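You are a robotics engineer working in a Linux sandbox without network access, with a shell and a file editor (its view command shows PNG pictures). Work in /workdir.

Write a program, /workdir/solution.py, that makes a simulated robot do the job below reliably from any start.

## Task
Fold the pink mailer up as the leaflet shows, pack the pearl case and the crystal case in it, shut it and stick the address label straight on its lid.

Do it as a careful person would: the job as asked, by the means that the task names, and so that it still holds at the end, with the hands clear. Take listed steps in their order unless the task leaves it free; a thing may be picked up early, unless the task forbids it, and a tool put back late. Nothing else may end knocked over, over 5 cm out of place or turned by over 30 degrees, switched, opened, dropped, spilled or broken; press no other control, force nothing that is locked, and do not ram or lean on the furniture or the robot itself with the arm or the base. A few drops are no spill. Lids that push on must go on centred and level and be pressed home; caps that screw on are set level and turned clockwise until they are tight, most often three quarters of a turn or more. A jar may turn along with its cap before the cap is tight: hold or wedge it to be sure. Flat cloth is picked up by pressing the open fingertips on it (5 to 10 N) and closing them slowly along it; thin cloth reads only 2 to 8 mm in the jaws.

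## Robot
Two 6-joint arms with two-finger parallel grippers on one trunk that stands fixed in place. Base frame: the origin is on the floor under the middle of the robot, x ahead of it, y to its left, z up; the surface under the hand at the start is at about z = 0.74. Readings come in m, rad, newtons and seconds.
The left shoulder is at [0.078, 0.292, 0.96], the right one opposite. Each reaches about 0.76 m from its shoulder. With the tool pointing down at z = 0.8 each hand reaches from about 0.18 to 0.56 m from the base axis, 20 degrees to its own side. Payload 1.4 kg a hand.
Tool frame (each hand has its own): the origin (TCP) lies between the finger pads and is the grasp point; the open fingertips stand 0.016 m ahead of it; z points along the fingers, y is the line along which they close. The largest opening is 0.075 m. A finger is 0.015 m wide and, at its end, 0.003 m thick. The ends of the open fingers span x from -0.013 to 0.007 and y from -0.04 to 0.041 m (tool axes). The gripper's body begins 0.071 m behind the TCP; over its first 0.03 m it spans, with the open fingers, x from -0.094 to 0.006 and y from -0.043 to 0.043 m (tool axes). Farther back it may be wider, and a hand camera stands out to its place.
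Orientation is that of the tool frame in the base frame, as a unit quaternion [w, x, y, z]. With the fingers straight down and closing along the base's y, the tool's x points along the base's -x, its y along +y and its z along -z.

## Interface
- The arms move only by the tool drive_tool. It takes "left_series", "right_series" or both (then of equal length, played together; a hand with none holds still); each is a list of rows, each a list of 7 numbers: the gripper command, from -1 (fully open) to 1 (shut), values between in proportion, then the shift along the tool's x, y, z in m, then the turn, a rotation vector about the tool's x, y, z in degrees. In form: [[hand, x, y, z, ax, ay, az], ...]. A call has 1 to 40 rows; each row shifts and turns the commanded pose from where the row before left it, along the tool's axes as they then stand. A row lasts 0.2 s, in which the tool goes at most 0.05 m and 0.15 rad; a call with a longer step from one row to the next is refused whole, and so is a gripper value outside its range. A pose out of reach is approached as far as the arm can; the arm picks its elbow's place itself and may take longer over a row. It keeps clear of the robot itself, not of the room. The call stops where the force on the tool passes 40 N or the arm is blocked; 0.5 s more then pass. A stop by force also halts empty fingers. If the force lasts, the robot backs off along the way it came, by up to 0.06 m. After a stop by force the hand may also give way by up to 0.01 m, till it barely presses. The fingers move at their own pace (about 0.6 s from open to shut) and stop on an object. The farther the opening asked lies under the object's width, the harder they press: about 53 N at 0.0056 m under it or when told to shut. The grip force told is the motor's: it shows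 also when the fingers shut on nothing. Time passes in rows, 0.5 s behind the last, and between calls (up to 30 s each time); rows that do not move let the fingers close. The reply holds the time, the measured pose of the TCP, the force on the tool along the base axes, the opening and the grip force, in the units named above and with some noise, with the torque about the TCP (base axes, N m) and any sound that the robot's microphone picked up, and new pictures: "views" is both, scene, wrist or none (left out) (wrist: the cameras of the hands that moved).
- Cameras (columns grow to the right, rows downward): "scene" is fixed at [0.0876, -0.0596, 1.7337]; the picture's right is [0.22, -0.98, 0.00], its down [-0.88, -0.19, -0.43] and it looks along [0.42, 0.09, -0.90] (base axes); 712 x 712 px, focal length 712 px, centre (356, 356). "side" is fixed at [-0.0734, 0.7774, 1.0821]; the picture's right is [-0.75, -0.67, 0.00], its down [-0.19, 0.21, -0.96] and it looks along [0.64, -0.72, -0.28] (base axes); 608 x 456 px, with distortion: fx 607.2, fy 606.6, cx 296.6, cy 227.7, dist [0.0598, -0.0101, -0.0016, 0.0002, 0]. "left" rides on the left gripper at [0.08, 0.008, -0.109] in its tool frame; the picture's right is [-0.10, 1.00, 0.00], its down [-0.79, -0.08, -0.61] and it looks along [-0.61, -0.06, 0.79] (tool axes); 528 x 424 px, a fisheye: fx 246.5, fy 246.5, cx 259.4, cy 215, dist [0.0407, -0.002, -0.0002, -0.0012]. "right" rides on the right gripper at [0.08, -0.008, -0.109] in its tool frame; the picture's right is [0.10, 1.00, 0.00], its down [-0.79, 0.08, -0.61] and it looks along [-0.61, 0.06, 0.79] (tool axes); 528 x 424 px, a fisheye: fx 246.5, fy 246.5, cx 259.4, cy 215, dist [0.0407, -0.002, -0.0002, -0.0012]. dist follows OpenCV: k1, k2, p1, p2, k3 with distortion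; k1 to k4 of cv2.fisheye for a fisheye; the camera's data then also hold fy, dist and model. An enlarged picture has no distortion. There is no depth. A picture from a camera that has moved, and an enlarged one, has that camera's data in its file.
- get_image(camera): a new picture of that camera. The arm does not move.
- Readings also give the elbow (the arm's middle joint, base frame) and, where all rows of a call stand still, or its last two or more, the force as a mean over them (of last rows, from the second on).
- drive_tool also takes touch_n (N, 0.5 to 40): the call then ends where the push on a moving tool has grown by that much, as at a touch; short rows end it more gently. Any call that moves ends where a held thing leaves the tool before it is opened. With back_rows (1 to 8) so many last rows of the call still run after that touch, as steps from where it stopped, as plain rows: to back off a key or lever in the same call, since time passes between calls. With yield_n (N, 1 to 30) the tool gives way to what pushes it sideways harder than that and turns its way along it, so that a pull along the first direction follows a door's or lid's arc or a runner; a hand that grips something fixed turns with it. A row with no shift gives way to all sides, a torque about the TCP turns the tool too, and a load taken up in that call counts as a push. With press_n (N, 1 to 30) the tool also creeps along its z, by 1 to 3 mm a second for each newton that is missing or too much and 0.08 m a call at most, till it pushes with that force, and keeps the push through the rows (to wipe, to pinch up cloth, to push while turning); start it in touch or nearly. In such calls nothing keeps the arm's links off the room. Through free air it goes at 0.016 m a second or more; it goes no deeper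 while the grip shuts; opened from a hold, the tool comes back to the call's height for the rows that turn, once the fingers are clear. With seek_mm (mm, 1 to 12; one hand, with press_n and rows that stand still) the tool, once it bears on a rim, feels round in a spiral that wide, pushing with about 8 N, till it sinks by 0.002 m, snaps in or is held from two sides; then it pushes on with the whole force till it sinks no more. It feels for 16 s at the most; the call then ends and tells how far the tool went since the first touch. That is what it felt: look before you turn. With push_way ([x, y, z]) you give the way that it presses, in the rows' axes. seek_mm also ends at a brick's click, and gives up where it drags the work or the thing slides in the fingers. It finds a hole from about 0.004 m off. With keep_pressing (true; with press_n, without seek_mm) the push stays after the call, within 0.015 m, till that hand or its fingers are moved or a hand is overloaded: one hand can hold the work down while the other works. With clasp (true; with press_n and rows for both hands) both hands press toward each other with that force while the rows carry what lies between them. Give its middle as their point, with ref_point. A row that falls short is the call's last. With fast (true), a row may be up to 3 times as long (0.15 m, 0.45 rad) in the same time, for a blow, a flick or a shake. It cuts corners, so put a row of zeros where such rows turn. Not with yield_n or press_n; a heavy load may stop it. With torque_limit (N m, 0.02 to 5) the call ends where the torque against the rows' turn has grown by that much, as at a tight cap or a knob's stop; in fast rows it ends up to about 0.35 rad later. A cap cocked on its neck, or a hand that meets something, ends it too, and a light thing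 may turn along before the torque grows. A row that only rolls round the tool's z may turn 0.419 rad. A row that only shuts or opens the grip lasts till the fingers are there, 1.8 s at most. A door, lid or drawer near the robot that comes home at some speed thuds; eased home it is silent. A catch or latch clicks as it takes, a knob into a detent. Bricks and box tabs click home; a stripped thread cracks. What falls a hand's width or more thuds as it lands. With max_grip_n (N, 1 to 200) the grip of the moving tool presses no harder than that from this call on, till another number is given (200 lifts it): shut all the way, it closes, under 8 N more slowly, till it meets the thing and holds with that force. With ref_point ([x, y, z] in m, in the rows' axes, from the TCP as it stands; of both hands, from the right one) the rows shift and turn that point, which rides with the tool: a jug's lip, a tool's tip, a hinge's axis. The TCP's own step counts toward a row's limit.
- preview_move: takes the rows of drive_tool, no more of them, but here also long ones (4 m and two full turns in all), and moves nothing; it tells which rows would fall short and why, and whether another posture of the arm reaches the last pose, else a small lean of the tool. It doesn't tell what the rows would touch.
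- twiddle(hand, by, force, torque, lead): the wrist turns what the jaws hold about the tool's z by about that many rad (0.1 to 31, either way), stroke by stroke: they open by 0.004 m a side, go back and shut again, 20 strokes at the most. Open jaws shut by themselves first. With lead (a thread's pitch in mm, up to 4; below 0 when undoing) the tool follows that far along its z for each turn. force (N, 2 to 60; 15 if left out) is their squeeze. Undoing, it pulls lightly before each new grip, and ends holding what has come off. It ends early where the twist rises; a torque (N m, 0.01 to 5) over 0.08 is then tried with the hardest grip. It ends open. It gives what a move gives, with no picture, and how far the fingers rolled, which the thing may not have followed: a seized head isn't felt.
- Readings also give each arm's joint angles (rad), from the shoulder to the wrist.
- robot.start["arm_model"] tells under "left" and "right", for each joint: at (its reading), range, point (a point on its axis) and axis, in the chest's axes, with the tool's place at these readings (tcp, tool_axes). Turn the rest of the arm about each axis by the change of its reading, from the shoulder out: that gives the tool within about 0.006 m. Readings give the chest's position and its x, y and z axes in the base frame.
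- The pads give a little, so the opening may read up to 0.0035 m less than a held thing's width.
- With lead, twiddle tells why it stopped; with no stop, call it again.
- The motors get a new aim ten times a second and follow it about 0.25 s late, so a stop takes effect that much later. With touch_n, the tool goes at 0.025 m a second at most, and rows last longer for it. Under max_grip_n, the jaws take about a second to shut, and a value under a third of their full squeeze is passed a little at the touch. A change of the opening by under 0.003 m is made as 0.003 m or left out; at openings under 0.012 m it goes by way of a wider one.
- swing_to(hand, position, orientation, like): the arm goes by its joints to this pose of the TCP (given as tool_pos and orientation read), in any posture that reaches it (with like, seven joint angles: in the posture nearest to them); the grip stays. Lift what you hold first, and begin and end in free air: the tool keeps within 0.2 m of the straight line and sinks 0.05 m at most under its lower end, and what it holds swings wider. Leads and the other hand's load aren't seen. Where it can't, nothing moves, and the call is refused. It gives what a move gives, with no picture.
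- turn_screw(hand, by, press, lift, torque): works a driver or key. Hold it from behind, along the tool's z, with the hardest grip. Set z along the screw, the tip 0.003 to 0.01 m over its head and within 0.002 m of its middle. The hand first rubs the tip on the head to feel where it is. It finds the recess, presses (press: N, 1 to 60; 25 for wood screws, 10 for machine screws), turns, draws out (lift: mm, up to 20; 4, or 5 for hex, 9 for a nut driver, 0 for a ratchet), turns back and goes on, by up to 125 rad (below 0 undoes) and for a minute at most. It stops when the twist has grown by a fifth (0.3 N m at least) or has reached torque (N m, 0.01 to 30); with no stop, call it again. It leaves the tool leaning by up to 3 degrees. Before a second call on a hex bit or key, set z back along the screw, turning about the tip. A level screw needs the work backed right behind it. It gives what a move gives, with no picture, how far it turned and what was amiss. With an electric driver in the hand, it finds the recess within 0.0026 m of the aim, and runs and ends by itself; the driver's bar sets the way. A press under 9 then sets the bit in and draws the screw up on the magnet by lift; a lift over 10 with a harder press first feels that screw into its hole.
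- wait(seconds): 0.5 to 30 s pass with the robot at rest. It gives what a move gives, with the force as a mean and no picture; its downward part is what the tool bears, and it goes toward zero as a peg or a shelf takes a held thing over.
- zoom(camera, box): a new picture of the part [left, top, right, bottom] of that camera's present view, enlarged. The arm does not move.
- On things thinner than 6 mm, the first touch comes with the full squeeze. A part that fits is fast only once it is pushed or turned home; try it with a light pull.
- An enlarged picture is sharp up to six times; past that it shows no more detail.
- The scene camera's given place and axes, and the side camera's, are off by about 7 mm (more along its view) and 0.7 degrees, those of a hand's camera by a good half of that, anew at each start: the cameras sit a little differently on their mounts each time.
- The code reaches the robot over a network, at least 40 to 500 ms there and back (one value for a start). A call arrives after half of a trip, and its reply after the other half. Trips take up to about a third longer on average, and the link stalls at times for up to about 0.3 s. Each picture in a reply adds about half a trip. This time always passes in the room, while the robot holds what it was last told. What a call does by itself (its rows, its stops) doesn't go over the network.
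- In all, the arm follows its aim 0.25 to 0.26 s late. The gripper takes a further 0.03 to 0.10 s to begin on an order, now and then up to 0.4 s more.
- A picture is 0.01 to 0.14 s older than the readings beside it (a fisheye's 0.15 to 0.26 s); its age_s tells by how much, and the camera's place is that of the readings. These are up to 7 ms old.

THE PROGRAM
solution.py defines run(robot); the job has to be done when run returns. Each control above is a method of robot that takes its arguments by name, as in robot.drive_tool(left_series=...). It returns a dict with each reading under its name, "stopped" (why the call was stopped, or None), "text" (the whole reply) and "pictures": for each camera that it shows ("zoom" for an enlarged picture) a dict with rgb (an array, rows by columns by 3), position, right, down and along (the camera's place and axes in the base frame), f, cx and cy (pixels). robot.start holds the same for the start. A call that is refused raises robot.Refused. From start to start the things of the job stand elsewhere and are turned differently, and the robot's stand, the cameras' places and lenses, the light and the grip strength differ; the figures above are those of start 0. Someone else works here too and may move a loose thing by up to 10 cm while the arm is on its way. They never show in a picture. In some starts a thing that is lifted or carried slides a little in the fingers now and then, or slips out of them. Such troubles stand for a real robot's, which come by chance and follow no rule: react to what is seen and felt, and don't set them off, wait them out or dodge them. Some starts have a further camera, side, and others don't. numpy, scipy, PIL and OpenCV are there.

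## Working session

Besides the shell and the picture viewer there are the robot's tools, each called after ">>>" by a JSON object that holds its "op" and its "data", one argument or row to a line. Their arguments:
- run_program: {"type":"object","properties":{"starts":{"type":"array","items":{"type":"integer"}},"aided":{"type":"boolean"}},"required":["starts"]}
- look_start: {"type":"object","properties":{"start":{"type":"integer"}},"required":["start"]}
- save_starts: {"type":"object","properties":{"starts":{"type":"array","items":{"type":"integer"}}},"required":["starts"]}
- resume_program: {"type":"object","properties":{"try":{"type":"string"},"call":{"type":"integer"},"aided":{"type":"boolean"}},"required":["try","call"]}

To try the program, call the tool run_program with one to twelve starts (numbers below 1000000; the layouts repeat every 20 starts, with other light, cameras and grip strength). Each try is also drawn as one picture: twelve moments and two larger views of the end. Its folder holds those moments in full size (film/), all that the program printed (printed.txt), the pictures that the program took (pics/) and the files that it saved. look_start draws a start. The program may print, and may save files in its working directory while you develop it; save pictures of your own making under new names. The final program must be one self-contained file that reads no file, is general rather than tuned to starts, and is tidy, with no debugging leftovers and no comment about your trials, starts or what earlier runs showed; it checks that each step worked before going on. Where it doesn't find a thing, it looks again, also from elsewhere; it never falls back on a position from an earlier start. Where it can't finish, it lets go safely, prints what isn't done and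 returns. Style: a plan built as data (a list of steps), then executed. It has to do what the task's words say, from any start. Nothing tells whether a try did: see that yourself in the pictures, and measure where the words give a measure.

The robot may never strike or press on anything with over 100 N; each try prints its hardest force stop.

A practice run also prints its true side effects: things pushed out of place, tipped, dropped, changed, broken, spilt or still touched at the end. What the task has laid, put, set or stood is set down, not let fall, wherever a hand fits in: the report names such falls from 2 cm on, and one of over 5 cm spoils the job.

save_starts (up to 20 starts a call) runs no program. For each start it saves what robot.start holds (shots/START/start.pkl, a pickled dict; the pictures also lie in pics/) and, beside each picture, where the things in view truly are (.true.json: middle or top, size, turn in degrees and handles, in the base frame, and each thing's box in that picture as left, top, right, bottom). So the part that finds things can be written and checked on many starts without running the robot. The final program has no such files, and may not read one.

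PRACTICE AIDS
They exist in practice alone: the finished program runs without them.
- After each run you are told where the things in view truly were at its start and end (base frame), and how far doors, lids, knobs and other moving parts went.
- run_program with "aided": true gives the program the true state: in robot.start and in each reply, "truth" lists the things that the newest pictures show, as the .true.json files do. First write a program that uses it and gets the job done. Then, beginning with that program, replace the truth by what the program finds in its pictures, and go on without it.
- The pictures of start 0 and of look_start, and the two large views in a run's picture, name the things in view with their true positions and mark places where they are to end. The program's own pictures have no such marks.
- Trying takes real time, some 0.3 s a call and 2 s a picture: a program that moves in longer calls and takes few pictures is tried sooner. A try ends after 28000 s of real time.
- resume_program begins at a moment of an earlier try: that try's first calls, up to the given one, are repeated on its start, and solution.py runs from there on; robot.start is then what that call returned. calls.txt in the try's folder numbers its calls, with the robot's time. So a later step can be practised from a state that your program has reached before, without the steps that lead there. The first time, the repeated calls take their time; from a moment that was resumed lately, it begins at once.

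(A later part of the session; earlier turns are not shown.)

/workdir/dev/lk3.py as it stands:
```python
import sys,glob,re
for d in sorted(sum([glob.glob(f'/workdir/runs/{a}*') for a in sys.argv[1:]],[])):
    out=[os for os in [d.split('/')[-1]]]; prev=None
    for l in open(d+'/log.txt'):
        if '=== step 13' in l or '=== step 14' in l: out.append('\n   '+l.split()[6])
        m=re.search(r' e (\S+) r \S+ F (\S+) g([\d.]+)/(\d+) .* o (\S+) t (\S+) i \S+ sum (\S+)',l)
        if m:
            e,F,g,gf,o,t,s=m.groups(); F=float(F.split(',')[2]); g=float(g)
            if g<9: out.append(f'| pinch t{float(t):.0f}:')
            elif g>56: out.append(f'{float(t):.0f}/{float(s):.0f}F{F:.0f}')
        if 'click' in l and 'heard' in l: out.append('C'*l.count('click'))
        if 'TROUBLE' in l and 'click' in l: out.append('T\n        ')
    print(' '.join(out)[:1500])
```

```bash
cd /workdir/dev; cat p_job.py
```

```text
# ---------------------------------------------------------------- carrying moves out

TRAY_FLOOR = (0.16, 0.1, 0.02)     # where a case is clear of the wings and the tuck flap
APART = 0.02        # the two wrists have to keep this far apart, m
AMPLE = 0.014       # more room than this is no better, m
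STATIONS = np.array([(x, y, yaw) for x in np.arange(0.27, 0.45, 0.01) for y in np.arange(-0.14, 0.15, 0.02)
                     for yaw in range(-138, -47, 6)])
SPOTS = np.array([(x, y, 0) for x in np.arange(0.25, 0.66, 0.025) for y in np.arange(-0.55, 0.56, 0.025)])
AROUND = np.mgrid[-0.27:0.271:0.005, -0.27:0.271:0.005].reshape(2, -1).T
BEARINGS = [(0, 0, 0), (60, 0, 0), (-70, 0, 0), (0, 20, 180), (0, 15, 90), (-70, 15, 0)]    # body, tilt and lean of a left hand that slides things
FOLLOWING = 0.62    # the share of the fingertips' way that a thing under them follows
POSTS = [(0.35, 0.25, 0), (0.30, 0.42, 70), (0.42, 0.19, 0), (0.30, 0.17, -50)]    # where the left hand looks round from: x, y, body
DETOURS = list(product((0, -0.07, -0.15, 0.06), (0, 0.08, 0.16), (0, 0.05, 0.11)))


def rehearse(moves, before=()):
    """The poses that moves lead each hand through, and those that the two hands have at once: [{hand: (tips, axes, gaps)}]."""
    def unlike(a, b):
        return np.linalg.norm(a.tip - b.tip) + 0.1 * np.linalg.norm(a.axes - b.axes) + abs(a.gap - b.gap)

    now, kept = dict(before), {}
    for verb, hand, aims, _ in moves:
        for i, one in enumerate(aims, 1):
            now[hand] = completed(one, now.get(hand, one))
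            for hands, least in (((hand,), 0.002 if i == len(aims) else 0.01), (HANDS, 0.025)):
                if now.keys() >= set(hands) and all(sum(unlike(now[h], old[h]) for h in hands) > least for old in kept.setdefault(hands, [])):
                    kept[hands].append(dict(now))
        if verb in ('leave', 'spare'):
            now.pop(hand, None)
    return [{h: [np.array([old[h][i] for old in frames]) for i in range(3)] for h in hands} for hands, frames in kept.items()]


def differing(a, b):
    """About how far (m) the mailer's rim moves between two poses."""
    return np.linalg.norm((a - b)[..., :2], axis=-1) + 0.002 * np.abs(wrap((a - b)[..., 2]))


def moved(one, pose):
    """An aim of a thing's own frame in the base frame."""
    origin, axes = placed(pose)
    changes = {'tip': lambda v: origin + axes @ v, 'axes': lambda v: axes @ v, 'push': lambda v: np.r_[axes @ v[:3], axes @ v[3:]]}
    return one._replace(**{key: change(getattr(one, key)) for key, change in changes.items() if getattr(one, key) is not None})


class Job:
    """What is known about the things, and the means to move among them."""

    def __init__(self, robot):
        self.rig = Rig(robot)
        self.poses = {}
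        self.angles = dict.fromkeys(list(PANELS)[1:], 0.0)
        self.packed = set()
        self.room = None
        self.busy = {}      # the hands that touch something, with their last aims in that thing's frame
        self.kept = None    # the one of them that must not let go
        self.carried = {}   # what each hand carries
        self.pinch = None
        self.working = []   # the creases that the present step bends

    def fingertip(self, hand):
        """Where a hand is in the mailer's frame."""
        origin, axes = placed(self.poses['mailer'])
        return axes.T @ (self.rig.where(hand)[0] - origin)

    def blocks(self, but=None):
        """The cases that lie on the table."""
        return {name: Block(self.poses[name], size) for name, size in CASES.items()
                if name not in (but, *self.packed, *self.carried.values())}

    def state(self):
        return np.r_[self.poses['mailer'], [self.angles[name] for name in CREASES]]

    def card(self):
        return cKDTree(in_room(self.poses['mailer'], card_points(self.angles)))

    def lookout(self, hand):
        return Aim(np.array([0.36 - SIGN[hand] * 0.04, np.clip(self.poses['mailer'][1], -0.1, 0.1) + SIGN[hand] * 0.25, 0.93]),
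                   stance(0, 6, 180), 0.0 if hand in self.carried else OPENING)

    def leeway(self, hand, tips, axes, gaps, blocks=(), card=None):
        """By how much (m) each of these poses of a hand is within reach and clear of everything."""
        arm = self.rig.arms[hand]
        postures = arm.read_at(tips, axes)
        balls = hull(tips, axes, gaps)
        clear = np.fmin(self.room.clearance(balls), from_blocks(BEAM[:1], hull(*arm.pose(postures), gaps))) - 0.005
        clear = np.minimum(clear, from_blocks(blocks, balls))
        if card:
            clear = np.minimum(clear, card.query(balls, distance_upper_bound=0.08)[0])
        ends = balls[..., FINGERTIPS, :]
        footing = np.where(ends[..., 2] < TABLE + 0.008, on_map(self.room.top, ends) - 0.006, 1.0)
        barred = [np.linalg.norm(tips - bad.tip, axis=-1) + 0.06 * np.linalg.norm(axes - bad.axes, axis=(-2, -1)) - 0.02 for bad in self.rig.barred[hand]]
        return np.min([(clear - BALLS).min(-1), footing.min(-1), 0.25 * (arm.margin(postures) - 0.04), *barred], 0)

    def slack(self, rehearsal, poses, blocks=(), card=None):
        """The least leeway of rehearsed moves, for each pose of the thing that they are meant for."""
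        least = np.full(len(poses), 1.0)
        for part in sorted(rehearsal, key=len):
            hopeful = least > -0.01
            turns = placed(poses[hopeful])[1][:, None]
            there = {hand: (in_room(poses[hopeful], tips), turns @ axes, gaps) for hand, (tips, axes, gaps) in part.items()}
            room = AMPLE + 4 * (apart(self.rig.arms, there) - APART) if len(part) == 2 else self.leeway(*part, *next(iter(there.values())), blocks, card)
            least[hopeful] = np.minimum(least[hopeful], room.min(1, initial=1.0))
        return least

    def perform(self, moves, thing='mailer'):
        for verb, hand, aims, options in (move for move in moves if move.verb != 'spare'):
            for one in aims:
                self.busy[hand] = completed(one, self.busy.get(hand, one))
            arguments = [hand, [moved(one, self.poses[thing]) for one in aims]] if hand else []
            getattr(self, verb)(*arguments, **options)

    def swing(self, hand, goal, rest=0):
        """Take the freest of many ways to the goal."""
        rig, card, blocks, other = self.rig, self.card(), self.blocks().values(), self.rig.aim[OTHER[hand]]
        rig.correct(hand, -rig.arms[hand].shift)
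        tips, axes = rig.arms[hand].arc(rig.aim[hand][:2], goal[:2], 0.04)
        if np.isnan(tips).any():
            rig.bar(hand, goal)
        bump = np.sin(np.linspace(0, np.pi, len(tips) + 1)[1:, None])
        ways = np.array([tips + np.minimum(steep * bump, 1) * detour * [1, SIGN[hand], 1] for steep in (2, 1) for detour in DETOURS])
        turns = np.broadcast_to(axes, ways.shape + (3,))
        room = np.minimum(self.leeway(hand, ways, turns, goal.gap, blocks, card),
                          apart(rig.arms, {hand: (ways, turns, goal.gap), OTHER[hand]: other[:3]}) - APART)
        if hand in self.carried:
            room = np.minimum(room, card.query(ways, distance_upper_bound=0.08)[0] - 0.04)
        strain = np.clip(0.02 - rig.arms[hand].margin(rig.arms[hand].read_at(ways, turns)), 0, None)
        best = np.argmin((np.clip(AMPLE - room, 0, None) ** 2 + 10 * strain).sum(1) + 2e-4 * np.abs(ways - tips).max(1).sum(1))
        log_way(hand, room[best], best)
        way = [Aim(tip, turned, goal.gap, FREE) for tip, turned in zip(ways[best], axes)]
        rig.travel({hand: way[(len(way) - 1) % 2::2]}, rest=rest, carrying=hand in self.carried)

    def withdraw(self, hand):
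        if hand not in self.busy and np.linalg.norm(self.rig.aim[hand].tip - self.lookout(hand).tip) > 0.05:
            self.swing(hand, self.lookout(hand), rest=2)

    def approach(self, hand, aims, by):
        self.withdraw(OTHER[hand])
        self.swing(hand, aims[0], rest=2)
        if by:
            self.glance(hand, by)

    def play(self, ways, **options):
        stop = self.rig.play(ways, carrying=bool(self.carried.keys() & ways.keys()), **options)
        if stop:
            raise Trouble(f'a hand was stopped: {stop}')

    def go(self, hand, aims, settle=False, **options):
        self.play({hand: aims}, **options)
        if settle:
            self.rig.settle(hand)

    def leave(self, hand, aims, **options):
        self.carried.pop(hand, None)
        if aims:
            self.go(hand, aims, **options)
        self.busy.pop(hand, None)
        self.kept = None if self.kept == hand else self.kept
        self.swing(hand, self.lookout(hand), rest=2)

    def expect(self, fact, otherwise):
        if not fact:
            raise Trouble(otherwise)

    def bearing(self, hand, _):
        self.expect(np.linalg.norm(self.rig.where(hand)[0] - self.rig.aim[hand].tip) < 0.014, f'the {hand} hand has missed its hold')

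    def keep(self, hand, _):
        self.expect(self.holds(hand, CARD), 'the card is not in the fingers')
        self.kept = hand

    def hold(self, seconds):
        self.rig.call('wait', seconds=seconds)

    def holds(self, hand, width):
        return -np.interp(width, [0.002, 0.04], [0.001, 0.007]) < self.rig.gap(hand) - width < 0.003

    def held(self, hand, _, name, width):
        self.expect(self.holds(hand, width), f'the {name} is not in the fingers')
        self.carried[hand] = name

    def sticky(self, hand, _):
        self.carried[hand] = 'label'

    def recover(self):
        """Let go of whatever the hands touch, but not of the label, and draw them back."""
        if self.kept and not self.holds(self.kept, CARD):
            self.kept = None
        for hand in sorted(self.busy.keys() - {self.kept}, key=self.rig.gap, reverse=True):
            now = self.rig.aim[hand]
            gap = 0.0 if self.carried.get(hand) == 'label' else min(max(self.rig.gap(hand), now.gap) + 0.012, OPENING)
            ways = now.tip + np.array([(0.045, 0.035), (0.045, 0), (0, 0.035), (0.015, 0)]) @ [UP, -now.axes[:, 2]]
            clear = ways[np.argmax(np.minimum(self.leeway(hand, ways, np.array([now.axes] * 4), gap), 0.005))]
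            self.rig.play({hand: [Aim(push=FREE), Aim(gap=gap, rows=3), Aim(clear)]}, step=0.015, max_grip_n=200 if gap else 30)
            if gap:
                self.carried.pop(hand, None)
            del self.busy[hand]
            self.withdraw(hand)

    # ------------------------------------------------------------ looking

    def glance(self, hand, name):
        """Check from close by that a thing is still in its place, and learn how far the hand is off there."""
        view, pose, tip = self.rig.see(hand), self.poses[name], self.rig.aim[hand].tip
        if name == 'mailer':
            edges, kind = card_edges([view], self.state()), OF_CARD
        elif name == 'label':
            edges, kind = label_edges([view], pose, FEEDER[2]), OF_LABEL
        else:
            edges, kind = case_edges([view], name, pose, self.state()), OF_BLOCK
        shift, share = seeming_shift(view, edges[0], kind, tip)
        log_glance(self, hand, name, view, shift, share)
        if share < 0.35 or np.linalg.norm(shift) > (0.015 if share > 0.6 else 0.008):
            raise Trouble(f'the {name} is not where it was')
        self.rig.correct(hand, -shift)

    def close_views(self):
        """What the free hands' cameras and the fixed ones show of the mailer."""
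        free = [hand for hand in HANDS if hand not in self.busy]
        for hand in free:
            self.withdraw(hand)
        points = in_room(self.poses['mailer'], card_points(self.angles, True))
        return [view for view in [self.rig.see(hand) for hand in free] + [self.rig.see(name, points, 20) for name in self.rig.fixed] if view]

    def look_round(self):
        """More and more views of the whole table, from one post after another."""
        free, views = [hand for hand in HANDS if hand not in self.busy], []
        for x, y, body in POSTS:
            posts = {hand: self.lookout(hand)._replace(tip=np.array([x, SIGN[hand] * y, 0.98]), axes=stance(SIGN[hand] * body, 10, 180)) for hand in free}
            self.rig.travel({hand: self.rig.direct(hand, post) for hand, post in posts.items()}, rest=2)
            views += [self.rig.see(name) for name in (*free, *self.rig.fixed)]
            yield views

    def look(self, bent=None):
        """Find the mailer anew; `bent` tells which creases should have changed, and to what."""
        bent, before, pose = bent or {}, dict(self.angles), self.poses['mailer']
        raised = [name for name in CREASES if name in bent or abs(before[name]) > 4]
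        self.angles.update(bent)
        for views in chain([self.close_views()], self.look_round()):
            fits = [find_card(views[-6:], pose, self.angles, bent)]
            if any(abs(before[name] - angle) > 20 for name, angle in bent.items()):
                fits += [fit for fit in [find_card(views[-6:], pose, before, bent)] if fit[2] > fits[0][2] + 0.05]
            if fits[-1][2] < 0.68:
                fits += [find_card(views[-6:], start, before, raised) for start in (pose, pink_middle(views, pose, before))]
            found, angles, share = max(fits, key=lambda fit: fit[2])
            log_look(self, views[-6:], bent, found, angles, share)
            if share > 0.58:
                self.poses['mailer'], self.angles = found, angles
                return views
        raise Trouble('the mailer is not to be seen')

    def locate(self, *names, least=1):
        """Find cases or the label anew, from at least so many posts."""
        missing = set(names)
        for count, views in enumerate(self.look_round(), 1):
            for name in sorted(missing) if count >= least else ():
                pose, share = find_label(views) if name == 'label' else find_case(views, name, self.state())
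                log_locate(self, views, name, pose, share)
                near = share and np.linalg.norm((pose - self.poses.get(name, pose))[:2]) < 0.12
                if share > (0.5 if count == len(POSTS) else 0.7 if near else 0.85):
                    self.poses[name] = pose
                    missing.remove(name)
            if not missing:
                return views
        raise Trouble(f'the {missing.pop()} is not to be seen')

    # ------------------------------------------------------------ making room for a step

    def lying(self, poses, blocks=()):
        """By how much the mailer, folded as it is, would keep clear of things and on the table at these poses."""
        points = np.vstack([card_points(self.angles, True), card_points(self.angles)])
        points = in_room(poses, points[np.unique((points / 0.015).round(), axis=0, return_index=True)[1]])
        base = in_room(poses, card_points({}, True)[:4])
        clear = np.minimum(self.room.clearance(points), from_blocks(blocks, points))
        return np.minimum(clear.min(-1) - 0.002, on_map(self.room.top, base).min(-1) + 0.015)

    def rating(self, aims, poses, blocks=()):
< truncated lines 279-341 >
... with the hand that holds it."""
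        (hand, grip), = self.busy.items()
        self.go(hand, [moved(grip._replace(push=FREE), pose) for pose in route] + [moved(grip, route[-1])], step=0.008, rest=2)
        self.poses['mailer'] = route[-1]

    def strokes(self, name, route, points, height):
        """For each hand, ways to bear on a thing's level top while it goes along the route: (steps that work, tips, axes)."""
        top = cKDTree(points[np.abs(points[:, 2] - height) < 0.003, :2])
        off = cKDTree(AROUND[top.query(AROUND)[0] > 0.007])
        raised = cKDTree(np.vstack([points[points[:, 2] > height + 0.004], UP]))
        spots = top.data[np.unique((top.data / 0.025).round(), axis=0, return_index=True)[1]]
        way = [np.c_[spots, np.full(len(spots), height)]]
        for a, b in zip(route, route[1:]):
            way.append(way[-1] + (in_room(b, way[-1]) - in_room(a, way[-1])) @ placed(b)[1] * (1 / FOLLOWING - 1))
        tips, (origins, turns) = in_room(route, way), placed(route)
        gone = np.linalg.norm(tips - tips[0], axis=-1)
        footing = np.minimum(off.query(np.array(way)[..., :2])[0] - 0.014 - 0.1 * gone, 0.12 - gone)
        strokes = {hand: [] for hand in HANDS}
        for hand, (body, tilt, lean) in product(set(HANDS) - set(self.carried), BEARINGS):
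            axes = stance(SIGN[hand] * body, tilt, SIGN[hand] * lean)
            ends = tips + 0.005 * np.sin(np.radians(tilt)) * UP
            balls = (hull(ends, axes, 0.014) - origins[:, None, None]) @ turns[:, None]
            rooms = [self.leeway(hand, ends + over * UP, np.broadcast_to(axes, ends.shape + (3,)), 0.014, self.blocks(name).values())
                     for over in (0, 0.07)] + [footing, (raised.query(balls, distance_upper_bound=0.06)[0] - BALLS).min(-1) - 0.004]
            steps = np.cumprod(np.min(rooms, 0) > 0, 0).sum(0)
            strokes[hand] += [(count, ends[:, i], axes) for i, count in enumerate(steps) if count > 2]
        return strokes

    def drag(self, name, route, points, height):
        """Slide a thing along the first part of the route under the fingertips: of both hands if they can, for one cannot turn it."""
        strokes = self.strokes(name, route, points, height)
        teams = [(0.01 * one[0], {hand: one}) for hand in HANDS for one in strokes[hand]]
        teams += [(min(a[0], b[0]) + 25 * min(np.linalg.norm(a[1][0] - b[1][0]), 0.24), {'left': a, 'right': b})
                  for a in strokes['left'] for b in strokes['right'] if a[1][0, 1] > b[1][0, 1] + 0.09]
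        for _, team in sorted(teams, key=lambda team: -team[0]):
            count = min(steps for steps, _, _ in team.values())
            poses = {hand: (tips[:count], np.array([axes] * count), 0.014) for hand, (_, tips, axes) in team.items()}
            if len(team) == 1 or apart(self.rig.arms, poses).min() > APART:
                break
        else:
            raise Trouble(f'no hand can slide the {name}')
        log('  drag', name, count, 'of', len(route), [(h, t[0].round(2), a[0][:, 0].round(1)) for h, (t, a, _) in poses.items()])

        def over(hand, i, height, force=0, pull=0, rows=1):
            tips, axes, gap = poses[hand]
            return Aim(tips[i] + height * UP, axes[i], gap, push(pull * unit(tips[i] - tips[i - 1]) - force * UP), rows)

        for hand in team:
            self.swing(hand, over(hand, 0, 0.07))
        self.busy.update(dict.fromkeys(team))
        self.play({h: [over(h, 0, 0.005), over(h, 0, 0, rows=2), over(h, 0, 0, 5.5)] for h in team}, rest=1)
        self.play({h: [over(h, i, 0, 5.5, 3.3) for i in range(1, count)] for h in team}, step=0.012, rest=2)
        self.poses[name] = route[count - 1]
        self.play({h: [over(h, -1, 0, 3), over(h, -1, 0), over(h, -1, 0.07)] for h in team})
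        for hand in team:
            self.leave(hand, [])

    # ------------------------------------------------------------ moving the cases

    def ways_to_take(self, name, candidates):
        """Those of the grips by which the case can be taken, each with its leeway."""
        pose, blocks, card = self.poses[name][None], self.blocks(name).values(), self.card()
        rated = [(self.slack(rehearse(take(name, grip, 2)), pose, blocks, card)[0], grip) for grip in candidates]
        return [(min(room, AMPLE), grip) for room, grip in rated if room > 0]

    def carry(self, name, grip, goal, floor=0):
        """Take a case to the goal, or back to where it was if it cannot be set down there."""
        start = self.poses[name]
        try:
            self.perform(take(name, grip), name)
            self.poses[name] = goal
            self.perform(put(name, grip, floor), name)
        except Trouble:
            if grip.hand in self.carried and self.holds(grip.hand, grip.width / 1000):
                self.poses[name] = start
                self.play({grip.hand: [Aim(np.r_[self.rig.aim[grip.hand].tip[:2], TABLE + CARRY / 1000], push=FREE)]})
                self.perform(put(name, grip), name)
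            self.carried.clear()
            raise

    def stow(self, names, swept):
        """Set one of these cases down well away from the swept points, where it will be easy to pack."""
        self.locate(*names)
        away = cKDTree(swept[swept[:, 2] < TABLE + 0.06, :2]).query(SPOTS[:, :2])[0]
        for name in names:
            blocks, card, free = self.blocks(name).values(), self.card(), self.bare(name)
            merit = np.minimum(away, 0.14) - 0.15 * np.linalg.norm(SPOTS[:, :2] - self.poses[name][:2], axis=1)
            spots = SPOTS[np.argsort(-np.where((free > 0.055) & (away > 0.055), merit, -1))[:30]]
            goals = (spots[:, None] + np.arange(0, 180, 20)[:, None] * UP).reshape(-1, 3)
            handy = np.max([self.slack(rehearse(take(name, grip)), goals, blocks, card) for grip in grips(name, [PACKING_LEAN])], 0)
            for _, grip in sorted(self.ways_to_take(name, grips(name, (20, 35, 5, 50, -15), True)), key=lambda way: -way[0]):
                both = np.concatenate([goals, goals + 180 * UP])
                room = np.minimum(self.slack(rehearse(put(name, grip)), both, blocks, card), np.tile(handy, 2))
                if room.max() > 0.005:
                    goal = both[np.argmax(np.minimum(room, AMPLE) - 0.0003 * np.tile(np.arange(len(goals)) // 9, 2))]
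                    log('  stow', name, self.poses[name].round(3), grip, goal.round(3))
                    return self.carry(name, grip, goal)
        self.fetch(names[0])

    def bare(self, name):
        """How much bare table there is round each spot, if this case is not counted."""
        places = SPOTS + TABLE * UP
        return np.min([on_map(self.room.top, places), self.room.clearance(places), from_blocks(self.blocks(name).values(), places) - 0.02], 0)

    def fetch(self, name):
        """Slide a case that no hand can take to the nearest spot where one can."""
        start, blocks, card = self.poses[name], self.blocks(name).values(), self.card()
        goals = SPOTS[(self.bare(name) > 0.045) & (card.query(SPOTS + TABLE * UP)[0] > 0.05)] + start * UP
        room = np.max([self.slack(rehearse(take(name, grip, 2)), goals, blocks, card) for grip in grips(name, (35, 5))], 0)
        goal = goals[np.argmax(np.minimum(room, AMPLE) - 0.15 * np.linalg.norm(goals - start, axis=1))]
        length, width, height = CASES[name]
        top = AROUND[(np.abs(AROUND) < [length / 2, width / 2]).all(1)]
        self.drag(name, np.linspace(start, goal, 12), np.c_[top, np.full(len(top), height)], height)


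# ---------------------------------------------------------------- the steps; each one checks that it has worked

def measure(job):
    job.poses['mailer'] = calibrate(job.rig)


def survey(job):
    views = job.locate('label', *CASES, least=3)
    job.room = Room(views, job.poses['mailer'], Block(feeder_pose(job.poses['label']), FEEDER))
    job.look()


def bend(job, wanted, moves, *arguments):
    """Make the moves unless the creases are at the wanted angles already: {crease: (least, usual, most)}."""
    def amiss():
        return [name for name, (least, _, most) in wanted.items() if not least <= job.angles[name] <= most]

    job.working = list(wanted)
    if amiss():
        job.make_room(moves(job, *arguments))
        job.perform(moves(job, *arguments))
        job.look({name: usual for name, (_, usual, _) in wanted.items()})
    for name in amiss():
        raise Trouble(f'the {name} stands at {job.angles[name]:.0f} degrees')


def lock(job, hand, moves):
    """Roll a side wall over and lock it."""
    job.working = ['back'] + [f'{hand} {name}' for name in ('outer', 'top', 'inner')]
    if job.kept or not latched(job, hand):
        job.make_room(moves(job))
        job.perform(moves(job))
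    job.look(dict.fromkeys(job.working, 89.7))
    job.expect(min(job.angles[name] for name in job.working) > 80, f'the {hand} wall has not locked')


def pack(job, name, place):
    """Take a case and set it down on the tray's floor, `place` mm right of the middle."""
    def in_tray(grip):
        return np.r_[in_room(job.poses['mailer'], [(place / 1000, 0.004, 0)])[0, :2], job.poses['mailer'][2] + 90 - grip.body]

    for _ in range(5):
        job.locate(name)
        corners = in_room(job.poses[name], [(x, y, 0) for x in (-0.5, 0.5) for y in (-0.5, 0.5)] * np.array(CASES[name]))
        if from_blocks([Block(job.poses['mailer'], TRAY_FLOOR, -0.01)], corners).max() < 0:
            return job.packed.add(name)
        job.make_room([go('left', *[aim((place, 4, z), pointing(0, PACKING_LEAN, 180), 55) for z in (7, CARRY)])])
        ways = [(min(room, job.slack(rehearse(put(name, grip, 1.6)), in_tray(grip)[None])[0]), grip)
                for room, grip in job.ways_to_take(name, grips(name, [PACKING_LEAN]))]
        room, grip = max(ways, default=(0, None))
        log('  pack', name, room, grip)
        if room > 0:
            job.carry(name, grip, in_tray(grip), 1.6)
        else:
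            job.stow([name], job.card().data)
        job.look()
    raise Trouble(f'the {name} is not in the mailer')


def choose_pinch(job):
    """The first of the roomiest ways to take the label by which it can also be laid on the lid."""
    job.room.feeder = Block(feeder_pose(job.poses['label']), np.subtract(FEEDER, 0.014))     # now the fingers have to come close to it
    rooms = {pinch: min(job.slack(rehearse(peel(pinch)), job.poses['label'][None])[0], 0.005) for pinch in PINCHES}
    for pinch in sorted(rooms, key=rooms.get, reverse=True):
        if rooms[pinch] > -0.015 and job.rating(rehearse(stick(pinch)), STATIONS).max() > 0.005:
            log('  pinch', pinch, rooms[pinch])
            return pinch
    raise Trouble('no hand can reach the label')


def peel_label(job):
    if not job.carried:
        job.locate('label')
        job.pinch = choose_pinch(job)
        job.make_room(stick(job.pinch))
        job.perform(peel(job.pinch), 'label')
        job.busy.clear()
        job.withdraw(job.pinch.hand)
    views = [job.rig.see(name) for name in (job.pinch.hand, *job.rig.fixed)]
    share = borne_out(views, label_edges(views, job.poses['label'], FEEDER[2]), OF_LABEL, 0.002)
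    log('  note left on feeder', round(share, 2))
    if share > 0.5:
        job.carried.clear()
        raise Trouble('the label is still on its feeder')


def label_on_lid(job):
    """Where on the lid the label lies (mm)."""
    views, (origin, axes) = job.look(), placed(job.poses['mailer'])
    pose, share = fit_label(views, np.r_[(origin + axes @ np.r_[LABEL_AT, 0] / 1000)[:2], job.poses['mailer'][2]], LID_TOP / 1000)
    log_case(job, views, 'label', (pose, share))
    if share < 0.4:
        raise Trouble('the label is not on the lid')
    return 1000 * (axes.T @ (placed(pose)[0] - origin))[:2]


def stick_label(job):
    if job.carried:
        job.make_room(stick(job.pinch))
        job.perform(stick(job.pinch))
    label_on_lid(job)


def smooth_label(job):
    middle = label_on_lid(job)
    job.make_room(smooth('left', middle))
    job.perform(smooth('left', middle))
    label_on_lid(job)


# ---------------------------------------------------------------- the plan

PLAN = [('measure the arms against the mailer', measure),
        ('look round', survey),
        *[(f'loosen the {h} inner wall', bend, {f'{h} inner': (13, 19, 180)}, flip, h, f'{h} inner', 0, 0, 42) for h in HANDS],
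        *[step for h in HANDS for step in (
            (f'lift the {h} back ear', bend, {f'{h} back ear': (6.5, 10, 180)}, flip, h, f'{h} back ear', 72, 0, 33),
            (f'fold the {h} back ear', bend, {f'{h} back ear': (88, 98, 125)}, sweep, h, f'{h} back ear', 74, 0, 25, 0, 163,
             (-SIDE[h] * 45, -20), pointing(0, 15, SIDE[h] * 90), 1.2))],
        ('lift the front wall', bend, {'front': (11, 18, 180)}, flip, 'left', 'front', -70, -90, 35),
        ('raise the front wall', bend, {'front': (81, 89, 98)}, sweep, 'left', 'front', -66, -90, 1, 75, 159, (55, 0), pointing(0, 32, -90), 3.5),
        *[(f'fold the {h} front ear', bend, {f'{h} front ear': (86, 98, 135)}, fold_front_ear, h) for h in HANDS[::-1]],
        ('lift the back wall', bend, {'back': (24, 35, 95)}, lift_back),
        ('lock the left side wall', lock, 'left', lock_left),
        ('lock the right side wall', lock, 'right', lock_right),
        ('pack the crystal case', pack, 'crystal case', 30),
        ('pack the pearl case', pack, 'pearl case', -30),
        *[(f'fold the {h} wing', bend, {f'{h} wing': (83, 91, 100)}, fold_wing, h) for h in HANDS[::-1]],
        ('fold the tuck flap', bend, {'tuck': (52, 62, 130)}, fold_tuck),
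        ('shut the lid', bend, {'lid': (85, 90, 95)}, shut),
        ('peel the label off its feeder', peel_label),
        ('lay the label on the lid', stick_label),
        ('press the label on', smooth_label)]
TRIES = 6


def attempt(job, step, *arguments):
    """Carry a step out, afresh after each trouble. Returns the last trouble, or None if the step is done."""
    job.working, job.rig.barred = [], {hand: [] for hand in HANDS}
    for count in range(TRIES):
        try:
            if count and job.room:
                job.recover()
                job.look({name: job.angles[name] for name in job.working})
            return step(job, *arguments)
        except Trouble as trouble:
            log('  TROUBLE', trouble)
            last = trouble
    return last


def let_go(job):
    """Leave everything lying, with the hands clear."""
    job.kept = None
    job.recover()
    if job.carried:
        job.perform(put_back(job.pinch), 'label')


def run(robot):
    job = Job(robot)
    for done, (name, *step) in enumerate(PLAN):
        trouble = attempt(job, *step)
        if trouble:
            print(f'Could not {name}: {trouble}. Not done: ' + '; '.join(name for name, *_ in PLAN[done:]) + '.')
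            attempt(job, let_go)
            return
    print('The mailer is folded, packed, shut and labelled.')
```

```bash
cd /workdir/dev; ls /workdir/runs | tail -12; python3 lk3.py 102; sed -n 275,345p p_job.py
```

```text
097_start24
098_start24
099_start24
100_start24
101_start42
101_start44
101_start50
101_start51
101_start52
101_start58
102_start44
103_start58
102_start44
        clear = np.minimum(self.room.clearance(points), from_blocks(blocks, points))
        return np.minimum(clear.min(-1) - 0.002, on_map(self.room.top, base).min(-1) + 0.015)

    def rating(self, aims, poses, blocks=()):
        rating = self.lying(poses, blocks)
        fit = rating > min(-0.005, np.median(rating))
        if fit.any():
            rating[fit] = np.minimum(rating[fit], self.slack(aims, poses[fit], blocks))
        return np.where(fit, np.minimum(rating, AMPLE), -1.0)

    def route(self, goal):
        """Poses that lead the mailer to the goal, bulging as far as it takes to pass things by."""
        start, middle = self.poses['mailer'], np.array([[0, 0.043, 0]])
        spin = wrap(goal[2] - start[2])
        ends = in_room(np.array([start, goal]), middle)[:, 0]
        t = np.linspace(0, 1, int(max(abs(spin) / 5, np.linalg.norm(ends[1] - ends[0]) / 0.012)) + 3)[:, None]
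        turned = start * UP + t * spin * UP
        straight = turned + ends[0] + t * (ends[1] - ends[0]) - in_room(turned, middle)[:, 0]
        bulges = np.array([(x, y, 0) for x in np.arange(-0.08, 0.09, 0.02) for y in np.arange(-0.08, 0.09, 0.02)])
        routes = straight + np.sin(np.pi * t) * bulges[:, None]
        cost = (np.clip(0.018 - self.lying(routes), 0, None) ** 2).mean(1) + 2e-4 * np.linalg.norm(bulges, axis=1)
        return routes[cost.argmin()]

    def make_room(self, moves):
        """Shift the mailer, and any case that is in the way, till the moves can be made."""
        aims, stations = rehearse(moves, self.busy), STATIONS
        for _ in range(16):
            here, blocks = self.poses['mailer'], self.blocks()
            if self.rating(aims, here[None], blocks.values())[0] >= 0:
                return
            poses = np.vstack([stations, here])
            far = np.abs(np.c_[poses[:, :2] - here[:2], poses[:, 1], wrap(poses[:, 2] + 90)]) @ [0.02, 0.02, 0.03, 0.0002]
            rating = self.rating(aims, poses, blocks.values())
            if not self.busy and (rating - far).max() < 0.75 * AMPLE - far.min():
                rating = np.maximum(rating, self.rating(aims, poses) - 0.25 * AMPLE)
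            goal = poses[np.argmax(rating - far)]
            log('  room', here.round(3), '->', goal.round(3), f'rating {rating[np.argmax(rating - far)] * 1000:.0f}')
            if self.rating(aims, goal[None])[0] < 0:
                break
            route = self.route(goal)
            swept = np.vstack([in_room(route, card_points(self.angles)).reshape(-1, 3)] + [
                hull(in_room(goal, tips), placed(goal)[1] @ axes, gaps).reshape(-1, 3) for part in aims for tips, axes, gaps in part.values()])
            crowding = [name for name, block in blocks.items() if from_blocks([block], swept).min() < 0.012]
            if crowding and not self.busy:
                self.stow(crowding, swept)
                self.look()
                continue
            self.shift(route)
            self.look()
            if differing(self.poses['mailer'], here) < 0.004:
                stations = stations[differing(stations, goal) > 0.025]
        raise Trouble('there is no room to work on the mailer')

    def shift(self, route):
        """Take the mailer along the route, or along its first part: by its front wall if that stands free."""
        if self.busy:
            return self.tow(route)
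        reach = {hand: np.cumprod(self.slack(rehearse(take_front(hand)), route) > 0).sum() for hand in HANDS}
        hand, shut = max(reach, key=reach.get), self.angles['lid'] > 45
        if shut or self.angles['front'] < 70 or reach[hand] < 3:
            return self.drag('mailer', route, card_points(self.angles) + CARD / 2 * UP, 0.0545 if shut else CARD)
        self.perform(take_front(hand))
        self.tow(route[:reach[hand]])
        self.perform(release_front(hand))

    def tow(self, route):
        """Lead the mailer along the route with the hand that holds it."""
        (hand, grip), = self.busy.items()
        self.go(hand, [moved(grip._replace(push=FREE), pose) for pose in route] + [moved(grip, route[-1])], step=0.008, rest=2)
        self.poses['mailer'] = route[-1]
```

```bash
cd /workdir/dev; cat n_cases.py; cat b_rig.py
```

```text
# ---------------------------------------------------------------- the cases

Grip = namedtuple('Grip', 'hand body lean width')
PACKING_LEAN = 35
CARRY = 85      # height at which a case passes over the tray's walls, mm


def grips(name, leans, across_length=False):
    """Ways to hold a case by two sides, with the hand leaning along them."""
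    length, width, _ = np.array(CASES[name]) * 1000
    bodies = {0: width, 180: width} | ({90: length, -90: length} if across_length and length < 60 else {})
    return [Grip(hand, body, lean, size) for lean in leans for hand in HANDS for body, size in bodies.items()]


def on_case(grip, height, opened=None, force=0, rows=1):
    gap = 0 if opened is None else min(grip.width + opened, 75)
    return aim((0, 0, 5 + height), stance(grip.body, grip.lean, grip.body + 180), gap, force=-force * UP, rows=rows)


def take(name, grip, floor=0):
    yield approach(grip.hand, on_case(grip, floor + 70, 22), name)
    yield go(grip.hand, on_case(grip, floor + 18, 22), rest=1, settle=True)
    yield go(grip.hand, on_case(grip, floor, 22), rest=2)
    yield go(grip.hand, on_case(grip, floor), rest=3, max_grip_n=45)
    yield held(grip.hand, name, grip.width)
    yield go(grip.hand, on_case(grip, floor + 20), on_case(grip, CARRY), step=0.02)


def put(name, grip, floor=0):
    yield approach(grip.hand, on_case(grip, CARRY), 'mailer' if floor else None)
    yield go(grip.hand, on_case(grip, floor + 10), step=0.015, rest=1, settle=True)
    yield held(grip.hand, name, grip.width)
    yield go(grip.hand, on_case(grip, floor, rows=2), on_case(grip, floor, force=2), rest=2)
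    yield leave(grip.hand, on_case(grip, floor), on_case(grip, floor, 9, rows=4), on_case(grip, floor + 20, 9), on_case(grip, 95, 9), step=0.02)


# ---------------------------------------------------------------- the label

Pinch = namedtuple('Pinch', 'hand side tilt roll')      # the side of the gripper's body, and how the hand leans
PINCHES = [Pinch(hand, side, *how) for how in ((35, 0), (35, 20), (28, 0), (28, 20), (20, 0), (13, 0), (9, 0), (9, -15))
           for side in (1, -1) for hand in HANDS]
STRIP = 26.7    # the length of the label's end that bends up, mm
PEELING = [(0, 0), (2, 8), (6, 16), (14, 25), (20, 45), (20, 80)]     # the fingers' way once they have it: along, up
LID_TOP = 54.5
LABEL_AT = (20, 2.5)    # where the leaflet shows the label's middle on the lid, mm


def pinching(pinch, tilt):
    """The hand's axes with the label running out of the fingers along y and downward."""
    return pointing(pinch.side * 90, tilt, 180) @ turn(Y, pinch.roll)


def on_feeder(pinch, along, height, gap=0, rows=1):
    """An aim for the lower fingertip, from the label's overhanging end."""
    return aim((0, along - 500 * LABEL[1], 1000 * FEEDER[2] + height), pinching(pinch, pinch.tilt), gap, -Y, rows=rows)


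def peeling(pinch, along, height, gap=0, rows=1):
    """An aim from where the end is pinched. That is well short of its bend, for a label that is bent far slips away."""
    _, short, over = turn(X, pinch.tilt) @ [0, pinch.tilt / 7 - 15, 9]
    return on_feeder(pinch, STRIP + short + along, over + height, gap, rows)


def peel(pinch):
    """Scoop up the end that overhangs the feeder, pinch it and draw the label off."""
    def scooping(angle, ahead, over=0):
        along, height = STRIP * (X - heading(angle))[:2] * [1, -1] + under * np.array([np.tan(slope), -1])
        return on_feeder(pinch, along + ahead, height + over, gap, 2)

    def slowly(*aims, rest=2, **options):
        return go(pinch.hand, *aims, step=0.005, rest=rest, **options)

    slope, back = np.radians(pinch.tilt), 1 - pinch.tilt / 2
    gap = min(17 / np.sin(slope), 75)
    under = min(gap * np.sin(slope) - 2.5, 12)
    yield approach(pinch.hand, scooping(0, back, 45), 'label')
    yield go(pinch.hand, scooping(0, back), rest=1, settle=True)
    yield slowly(scooping(0, 0))
    yield sticky(pinch.hand)
    yield slowly(scooping(4, 2), *[scooping(angle, 3) for angle in np.linspace(10, 48 - 0.65 * pinch.tilt, 5)])
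    yield slowly(*[peeling(pinch, 0, 0, narrower) for narrower in np.arange(0, gap + 1, 5)[::-1]], rest=4, max_grip_n=30)
    yield held(pinch.hand, 'label', 0)
    yield slowly(*[peeling(pinch, *place) for place in PEELING])


def put_back(pinch):
    down = [peeling(pinch, *place) for place in PEELING[::-1]]
    yield approach(pinch.hand, down[0], None)
    yield leave(pinch.hand, *down, peeling(pinch, 0, 0, 12, 4), peeling(pinch, -15, 10, 12), peeling(pinch, -15, 50, 12), step=0.005)


def stick(pinch):
    """Lay the label down from its far end on, hold it there with the other hand and slip the fingers out."""
    hand, helper, reach = pinch.hand, OTHER[pinch.hand], 56

    def at(angle, gap=0, back=0, height=0, rows=1):
        end = np.array([LABEL_AT[0], LABEL_AT[1] + 33, LID_TOP])
        return aim(end + turn(X, -angle) @ (-reach * Y) - back * Y + height * UP, pinching(pinch, 50), gap, -Y, rows=rows)

    def pin(height, force=0, rows=1):
        axes = pointing(SIDE[helper] * 90, 30, -SIDE[helper] * 90)
        return aim((LABEL_AT[0], LABEL_AT[1] + 14, LID_TOP + height), axes, force=-force * UP, rows=rows)

    yield approach(hand, at(43, height=45))
    yield go(hand, at(43, height=8), rest=1, settle=True)
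    yield go(hand, at(40), step=0.005, rest=2)
    yield go(hand, *[at(a) for a in np.linspace(40, 5, 8)], step=0.005, rest=2)
    yield approach(helper, pin(60))
    yield go(helper, pin(6), rest=1)
    yield go(helper, pin(0), pin(0, 5), step=0.005, rest=2)
    yield go(hand, at(5, 10, rows=3), at(5, 10, 12, 1), at(5, 10, 30, 1), step=0.005, rest=1)
    yield leave(hand, at(5, 10, 45, 10), at(5, 10, 45, 60), step=0.01)
    yield leave(helper, pin(0), pin(60))


def smooth(hand, middle):
    """Press the label on all along."""
    def at(along, height, force=0, rows=1):
        return aim((middle[0], middle[1] + along, LID_TOP + height), pointing(0), 36, force=-force * UP, rows=rows)

    yield approach(hand, at(30, 60))
    for along in (30, 15, 0, -15, -30):
        yield go(hand, at(along, 8), at(along, 0), at(along, 0, 6, 2), Aim(rows=2), at(along, 0), at(along, 8), step=0.01)
    yield leave(hand, at(-30, 60))


# ---------------------------------------------------------------- moving the arms

Aim = namedtuple('Aim', 'tip axes gap push rows', defaults=(None, None, None, None, 1))
FREE = np.zeros(6)


def push(force, lever=(0, 0, 0)):
    """Force and torque at the fingertips' middle for a force that acts this far from it."""
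    return np.r_[force, np.cross(lever, force)]


def completed(aim, before):
    """The aim with all that it leaves open taken from the aim before it."""
    return Aim(*(old if new is None else new for old, new in zip(before, aim)))


class Rig:
    """Moves the fingertips through true poses, keeps track of the commands and takes the pictures."""

    def __init__(self, robot):
        self.robot = robot
        self.reading, self.clicks = {}, 0
        self.note(robot.start)
        chest = np.array([0.0, 0.0, robot.start['chest position'][2]])
        self.arms = {h: Arm(robot.start['arm_model'][h], chest) for h in HANDS}
        self.lenses = {name: View(picture) for name, picture in robot.start['pictures'].items()}
        self.fixed = {}     # a fixed camera's true place, and the turn that its given axes are off by
        self.aim, self.command, self.trim, self.adrift = {}, {}, {}, set()
        self.barred = {h: [] for h in HANDS}    # aims that the arms could not get to
        for h, arm in self.arms.items():
            view, (tip, axes) = self.lenses[h], self.read(h)
            arm.stated = arm.mount = (axes.T @ (view.position - tip), axes.T @ view.axes)
            self.restart(h, self.gap(h))

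    def note(self, reply):
        self.reading.update({k: v for k, v in reply.items() if k != 'pictures'})
        self.clicks += sum(line.count('click') for line in reply.get('text', '').splitlines() if line.startswith('heard'))
        return reply

    def call(self, control, **arguments):
        try:
            return self.note(getattr(self.robot, control)(**arguments))
        except self.robot.Refused as refusal:
            for hand in HANDS:
                self.restart(hand, self.aim[hand].gap)
            raise Trouble(f'{control} was refused: {refusal}') from None

    def restart(self, hand, gap):
        """Take the hand's present pose as its aim, as the robot does after a stop."""
        self.command[hand], self.trim[hand] = self.read(hand), np.zeros(6)
        self.aim[hand] = Aim(*self.where(hand), gap, FREE)
        self.adrift.add(hand)

    def read(self, hand):
        w, x, y, z = self.reading[hand + '_orientation']
        axes = Rotation.from_quat([x, y, z, w]).as_matrix()
        return np.array(self.reading[hand + '_tool_pos']) + axes @ TIP, axes

    def posture(self, hand):
        return self.arms[hand].posture(*self.read(hand))

    def where(self, hand):
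        return self.arms[hand].pose_at(self.posture(hand))

    def gap(self, hand):
        return self.reading[hand + '_finger_gap']

    def force(self, hand):
        return np.array(self.reading[hand + '_ft_force'])

    def sweep(self, frames, step, swing):
        """One aim a row for each hand that the frames name."""
        now = {h: self.aim[h] for h in HANDS if any(h in frame for frame in frames)}
        tracks = {h: [] for h in now}
        for frame in frames:
            goals = {h: completed(frame.get(h, Aim()), now[h]) for h in now}
            legs = {h: (goal.tip - now[h].tip, rotvec(goal.axes @ now[h].axes.T), goal.push - now[h].push)
                    for h, goal in goals.items()}
            needs = [np.linalg.norm(part) / most - 1e-6 for leg in legs.values() for part, most in zip(leg, (step, swing, 6))]
            count = int(np.ceil(max(needs + [goal.rows for goal in goals.values()])))
            for h, (shift, spin, rise) in legs.items():
                tracks[h] += [Aim(now[h].tip + shift * t, rot(spin * t) @ now[h].axes, goals[h].gap, now[h].push + rise * t)
                              for t in np.arange(1, count + 1) / count]
            now = goals
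        return tracks

    def play(self, ways, step=0.03, swing=0.11, rest=0, carrying=False, **options):
        """Lead each hand through its list of aims, all in step. Returns why they stopped early, if they did."""
        frames = [{h: way[i] for h, way in ways.items() if i < len(way)} for i in range(max(map(len, ways.values())))]
        tracks = self.sweep(frames + [{}] * rest, step, swing)
        for h, track in tracks.items():
            postures = self.arms[h].read_at(np.array([t.tip for t in track]), np.array([t.axes for t in track]))
            margins = self.arms[h].margin(postures)
            if margins.min() < min(0.004, self.arms[h].margin(self.posture(h)) - 0.01):
                self.bar(h, track[margins.argmin()])
        while any(tracks.values()):
            before = dict(self.aim)
            series = {h + '_series': self.rows(h, track[:40]) for h, track in tracks.items()}
            reply = self.call('drive_tool', **series, **options)
            stop, short = reply['stopped'], dict(re.findall(r'(left|right) hand out of reach.*?rows? (\d+)', reply['text']))
            for h in HANDS if stop else short:
                self.restart(h, self.aim[h].gap)
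            for h in short.keys() & tracks.keys():
                self.bar(h, tracks[h][int(short[h]) - 1])
            if not stop:
                tracks = {h: track[40:] for h, track in tracks.items()}
                continue
            row = re.search(r'stopped in row (\d+)', reply['text'])
            if carrying or not row or 'held thing left' not in reply['text']:
                return stop
            ahead = {h: [before[h]] + tracks.get(h, [before[h]] * max(map(len, tracks.values()))) for h in HANDS}
            tracks = self.sweep([dict(zip(HANDS, pair)) for pair in zip(*ahead.values())][int(row[1]) - 1:], 0.04, 0.12)
        return None

    def bar(self, hand, aim):
        self.barred[hand].append(aim)
        raise Trouble(f'a pose lies out of the {hand} arm\'s reach')

    def settle(self, hand):
        """Make up for what the joints' friction leaves of the last move."""
        for _ in range(3):
            if np.linalg.norm(self.where(hand)[0] - self.aim[hand].tip) > 0.0006:
                lag = self.arms[hand].read_at(*self.aim[hand][:2]) - self.posture(hand)
                self.trim[hand] = np.clip(self.trim[hand] + lag, -0.04, 0.04)
                self.play({hand: [Aim()]}, rest=2)

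    def correct(self, hand, error):
        """Take it that the hand is this far from where it was thought to be."""
        self.arms[hand].shift = self.arms[hand].shift + error
        self.aim[hand] = self.aim[hand]._replace(tip=self.aim[hand].tip + error)

    def travel(self, ways, **options):
        """Swing hands through free air along their lists of aims."""
        self.trim.update({h: np.zeros(6) for h in ways})
        stop = self.play(ways, step=0.04, swing=0.12, **options)
        if stop:
            raise Trouble(f'a hand was held up on its way: {stop}')
        for h in self.adrift & set(ways):
            self.anchor(h)

    def direct(self, hand, goal):
        """The aims that lead to a goal with all joints turning evenly."""
        return [Aim(*pose, goal.gap, FREE) for pose in zip(*self.arms[hand].arc(self.aim[hand][:2], goal[:2]))]

    def anchor(self, hand):
        """Give the hand its present command anew as an absolute pose, since a stop leaves it unknown."""
        tip, axes = self.command[hand]
        x, y, z, w = Rotation.from_matrix(axes).as_quat().tolist()
        self.call('swing_to', hand=hand, position=(tip - axes @ TIP).tolist(), orientation=[w, x, y, z],
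                  like=list(self.reading[hand + '_joint angles']))
        self.adrift.discard(hand)

    def rows(self, hand, track):
        arm, rows = self.arms[hand], []
        for aim in track:
            posture = arm.read_at(aim.tip, aim.axes)
            tip, axes = arm.pose(posture + self.trim[hand] + arm.give(posture, aim.push, SERVO + FLEX))
            old_tip, old_axes = self.command[hand]
            shift = old_axes.T @ (tip - axes @ TIP - old_tip + old_axes @ TIP)
            grip = np.clip(1 - 2 * aim.gap / OPENING, -1, 1)
            rows.append([float(v) for v in (grip, *shift, *np.degrees(rotvec(old_axes.T @ axes)))])
            self.command[hand], self.aim[hand] = (tip, axes), aim
        return rows

    def camera(self, name):
        """A camera's true place, its true axes and the axes that the robot gives for it."""
        if name in HANDS:
            arm, (tip, axes) = self.arms[name], self.where(name)
            return tip + axes @ arm.mount[0], axes @ arm.mount[1], self.read(name)[1] @ arm.stated[1]
        lens = self.lenses[name]
        position, error = self.fixed.get(name, (lens.position, np.eye(3)))
        return position, error @ lens.axes, lens.axes

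    def see(self, name, points=None, border=10):
        """A new view of a camera, put where the camera truly is; with points, enlarged round them. None if they are out of it."""
        if points is None:
            picture = self.call('get_image', camera=name)['pictures'][name]
        else:
            lens, (position, axes, _) = self.lenses[name], self.camera(name)
            pixels = lens.lens((np.reshape(points, (-1, 3)) - position) @ axes)
            low, high = np.maximum(pixels.min(0) - border, 0), np.minimum(pixels.max(0) + border, lens.size)
            if (high - low).min() < border:
                return None
            picture = self.call('zoom', camera=name, box=[int(v) for v in (*low, *high)])['pictures']['zoom']
        view, (position, axes, given) = View(picture), self.camera(name)
        view.position, view.axes = position, axes @ given.T @ view.axes
        return view
```

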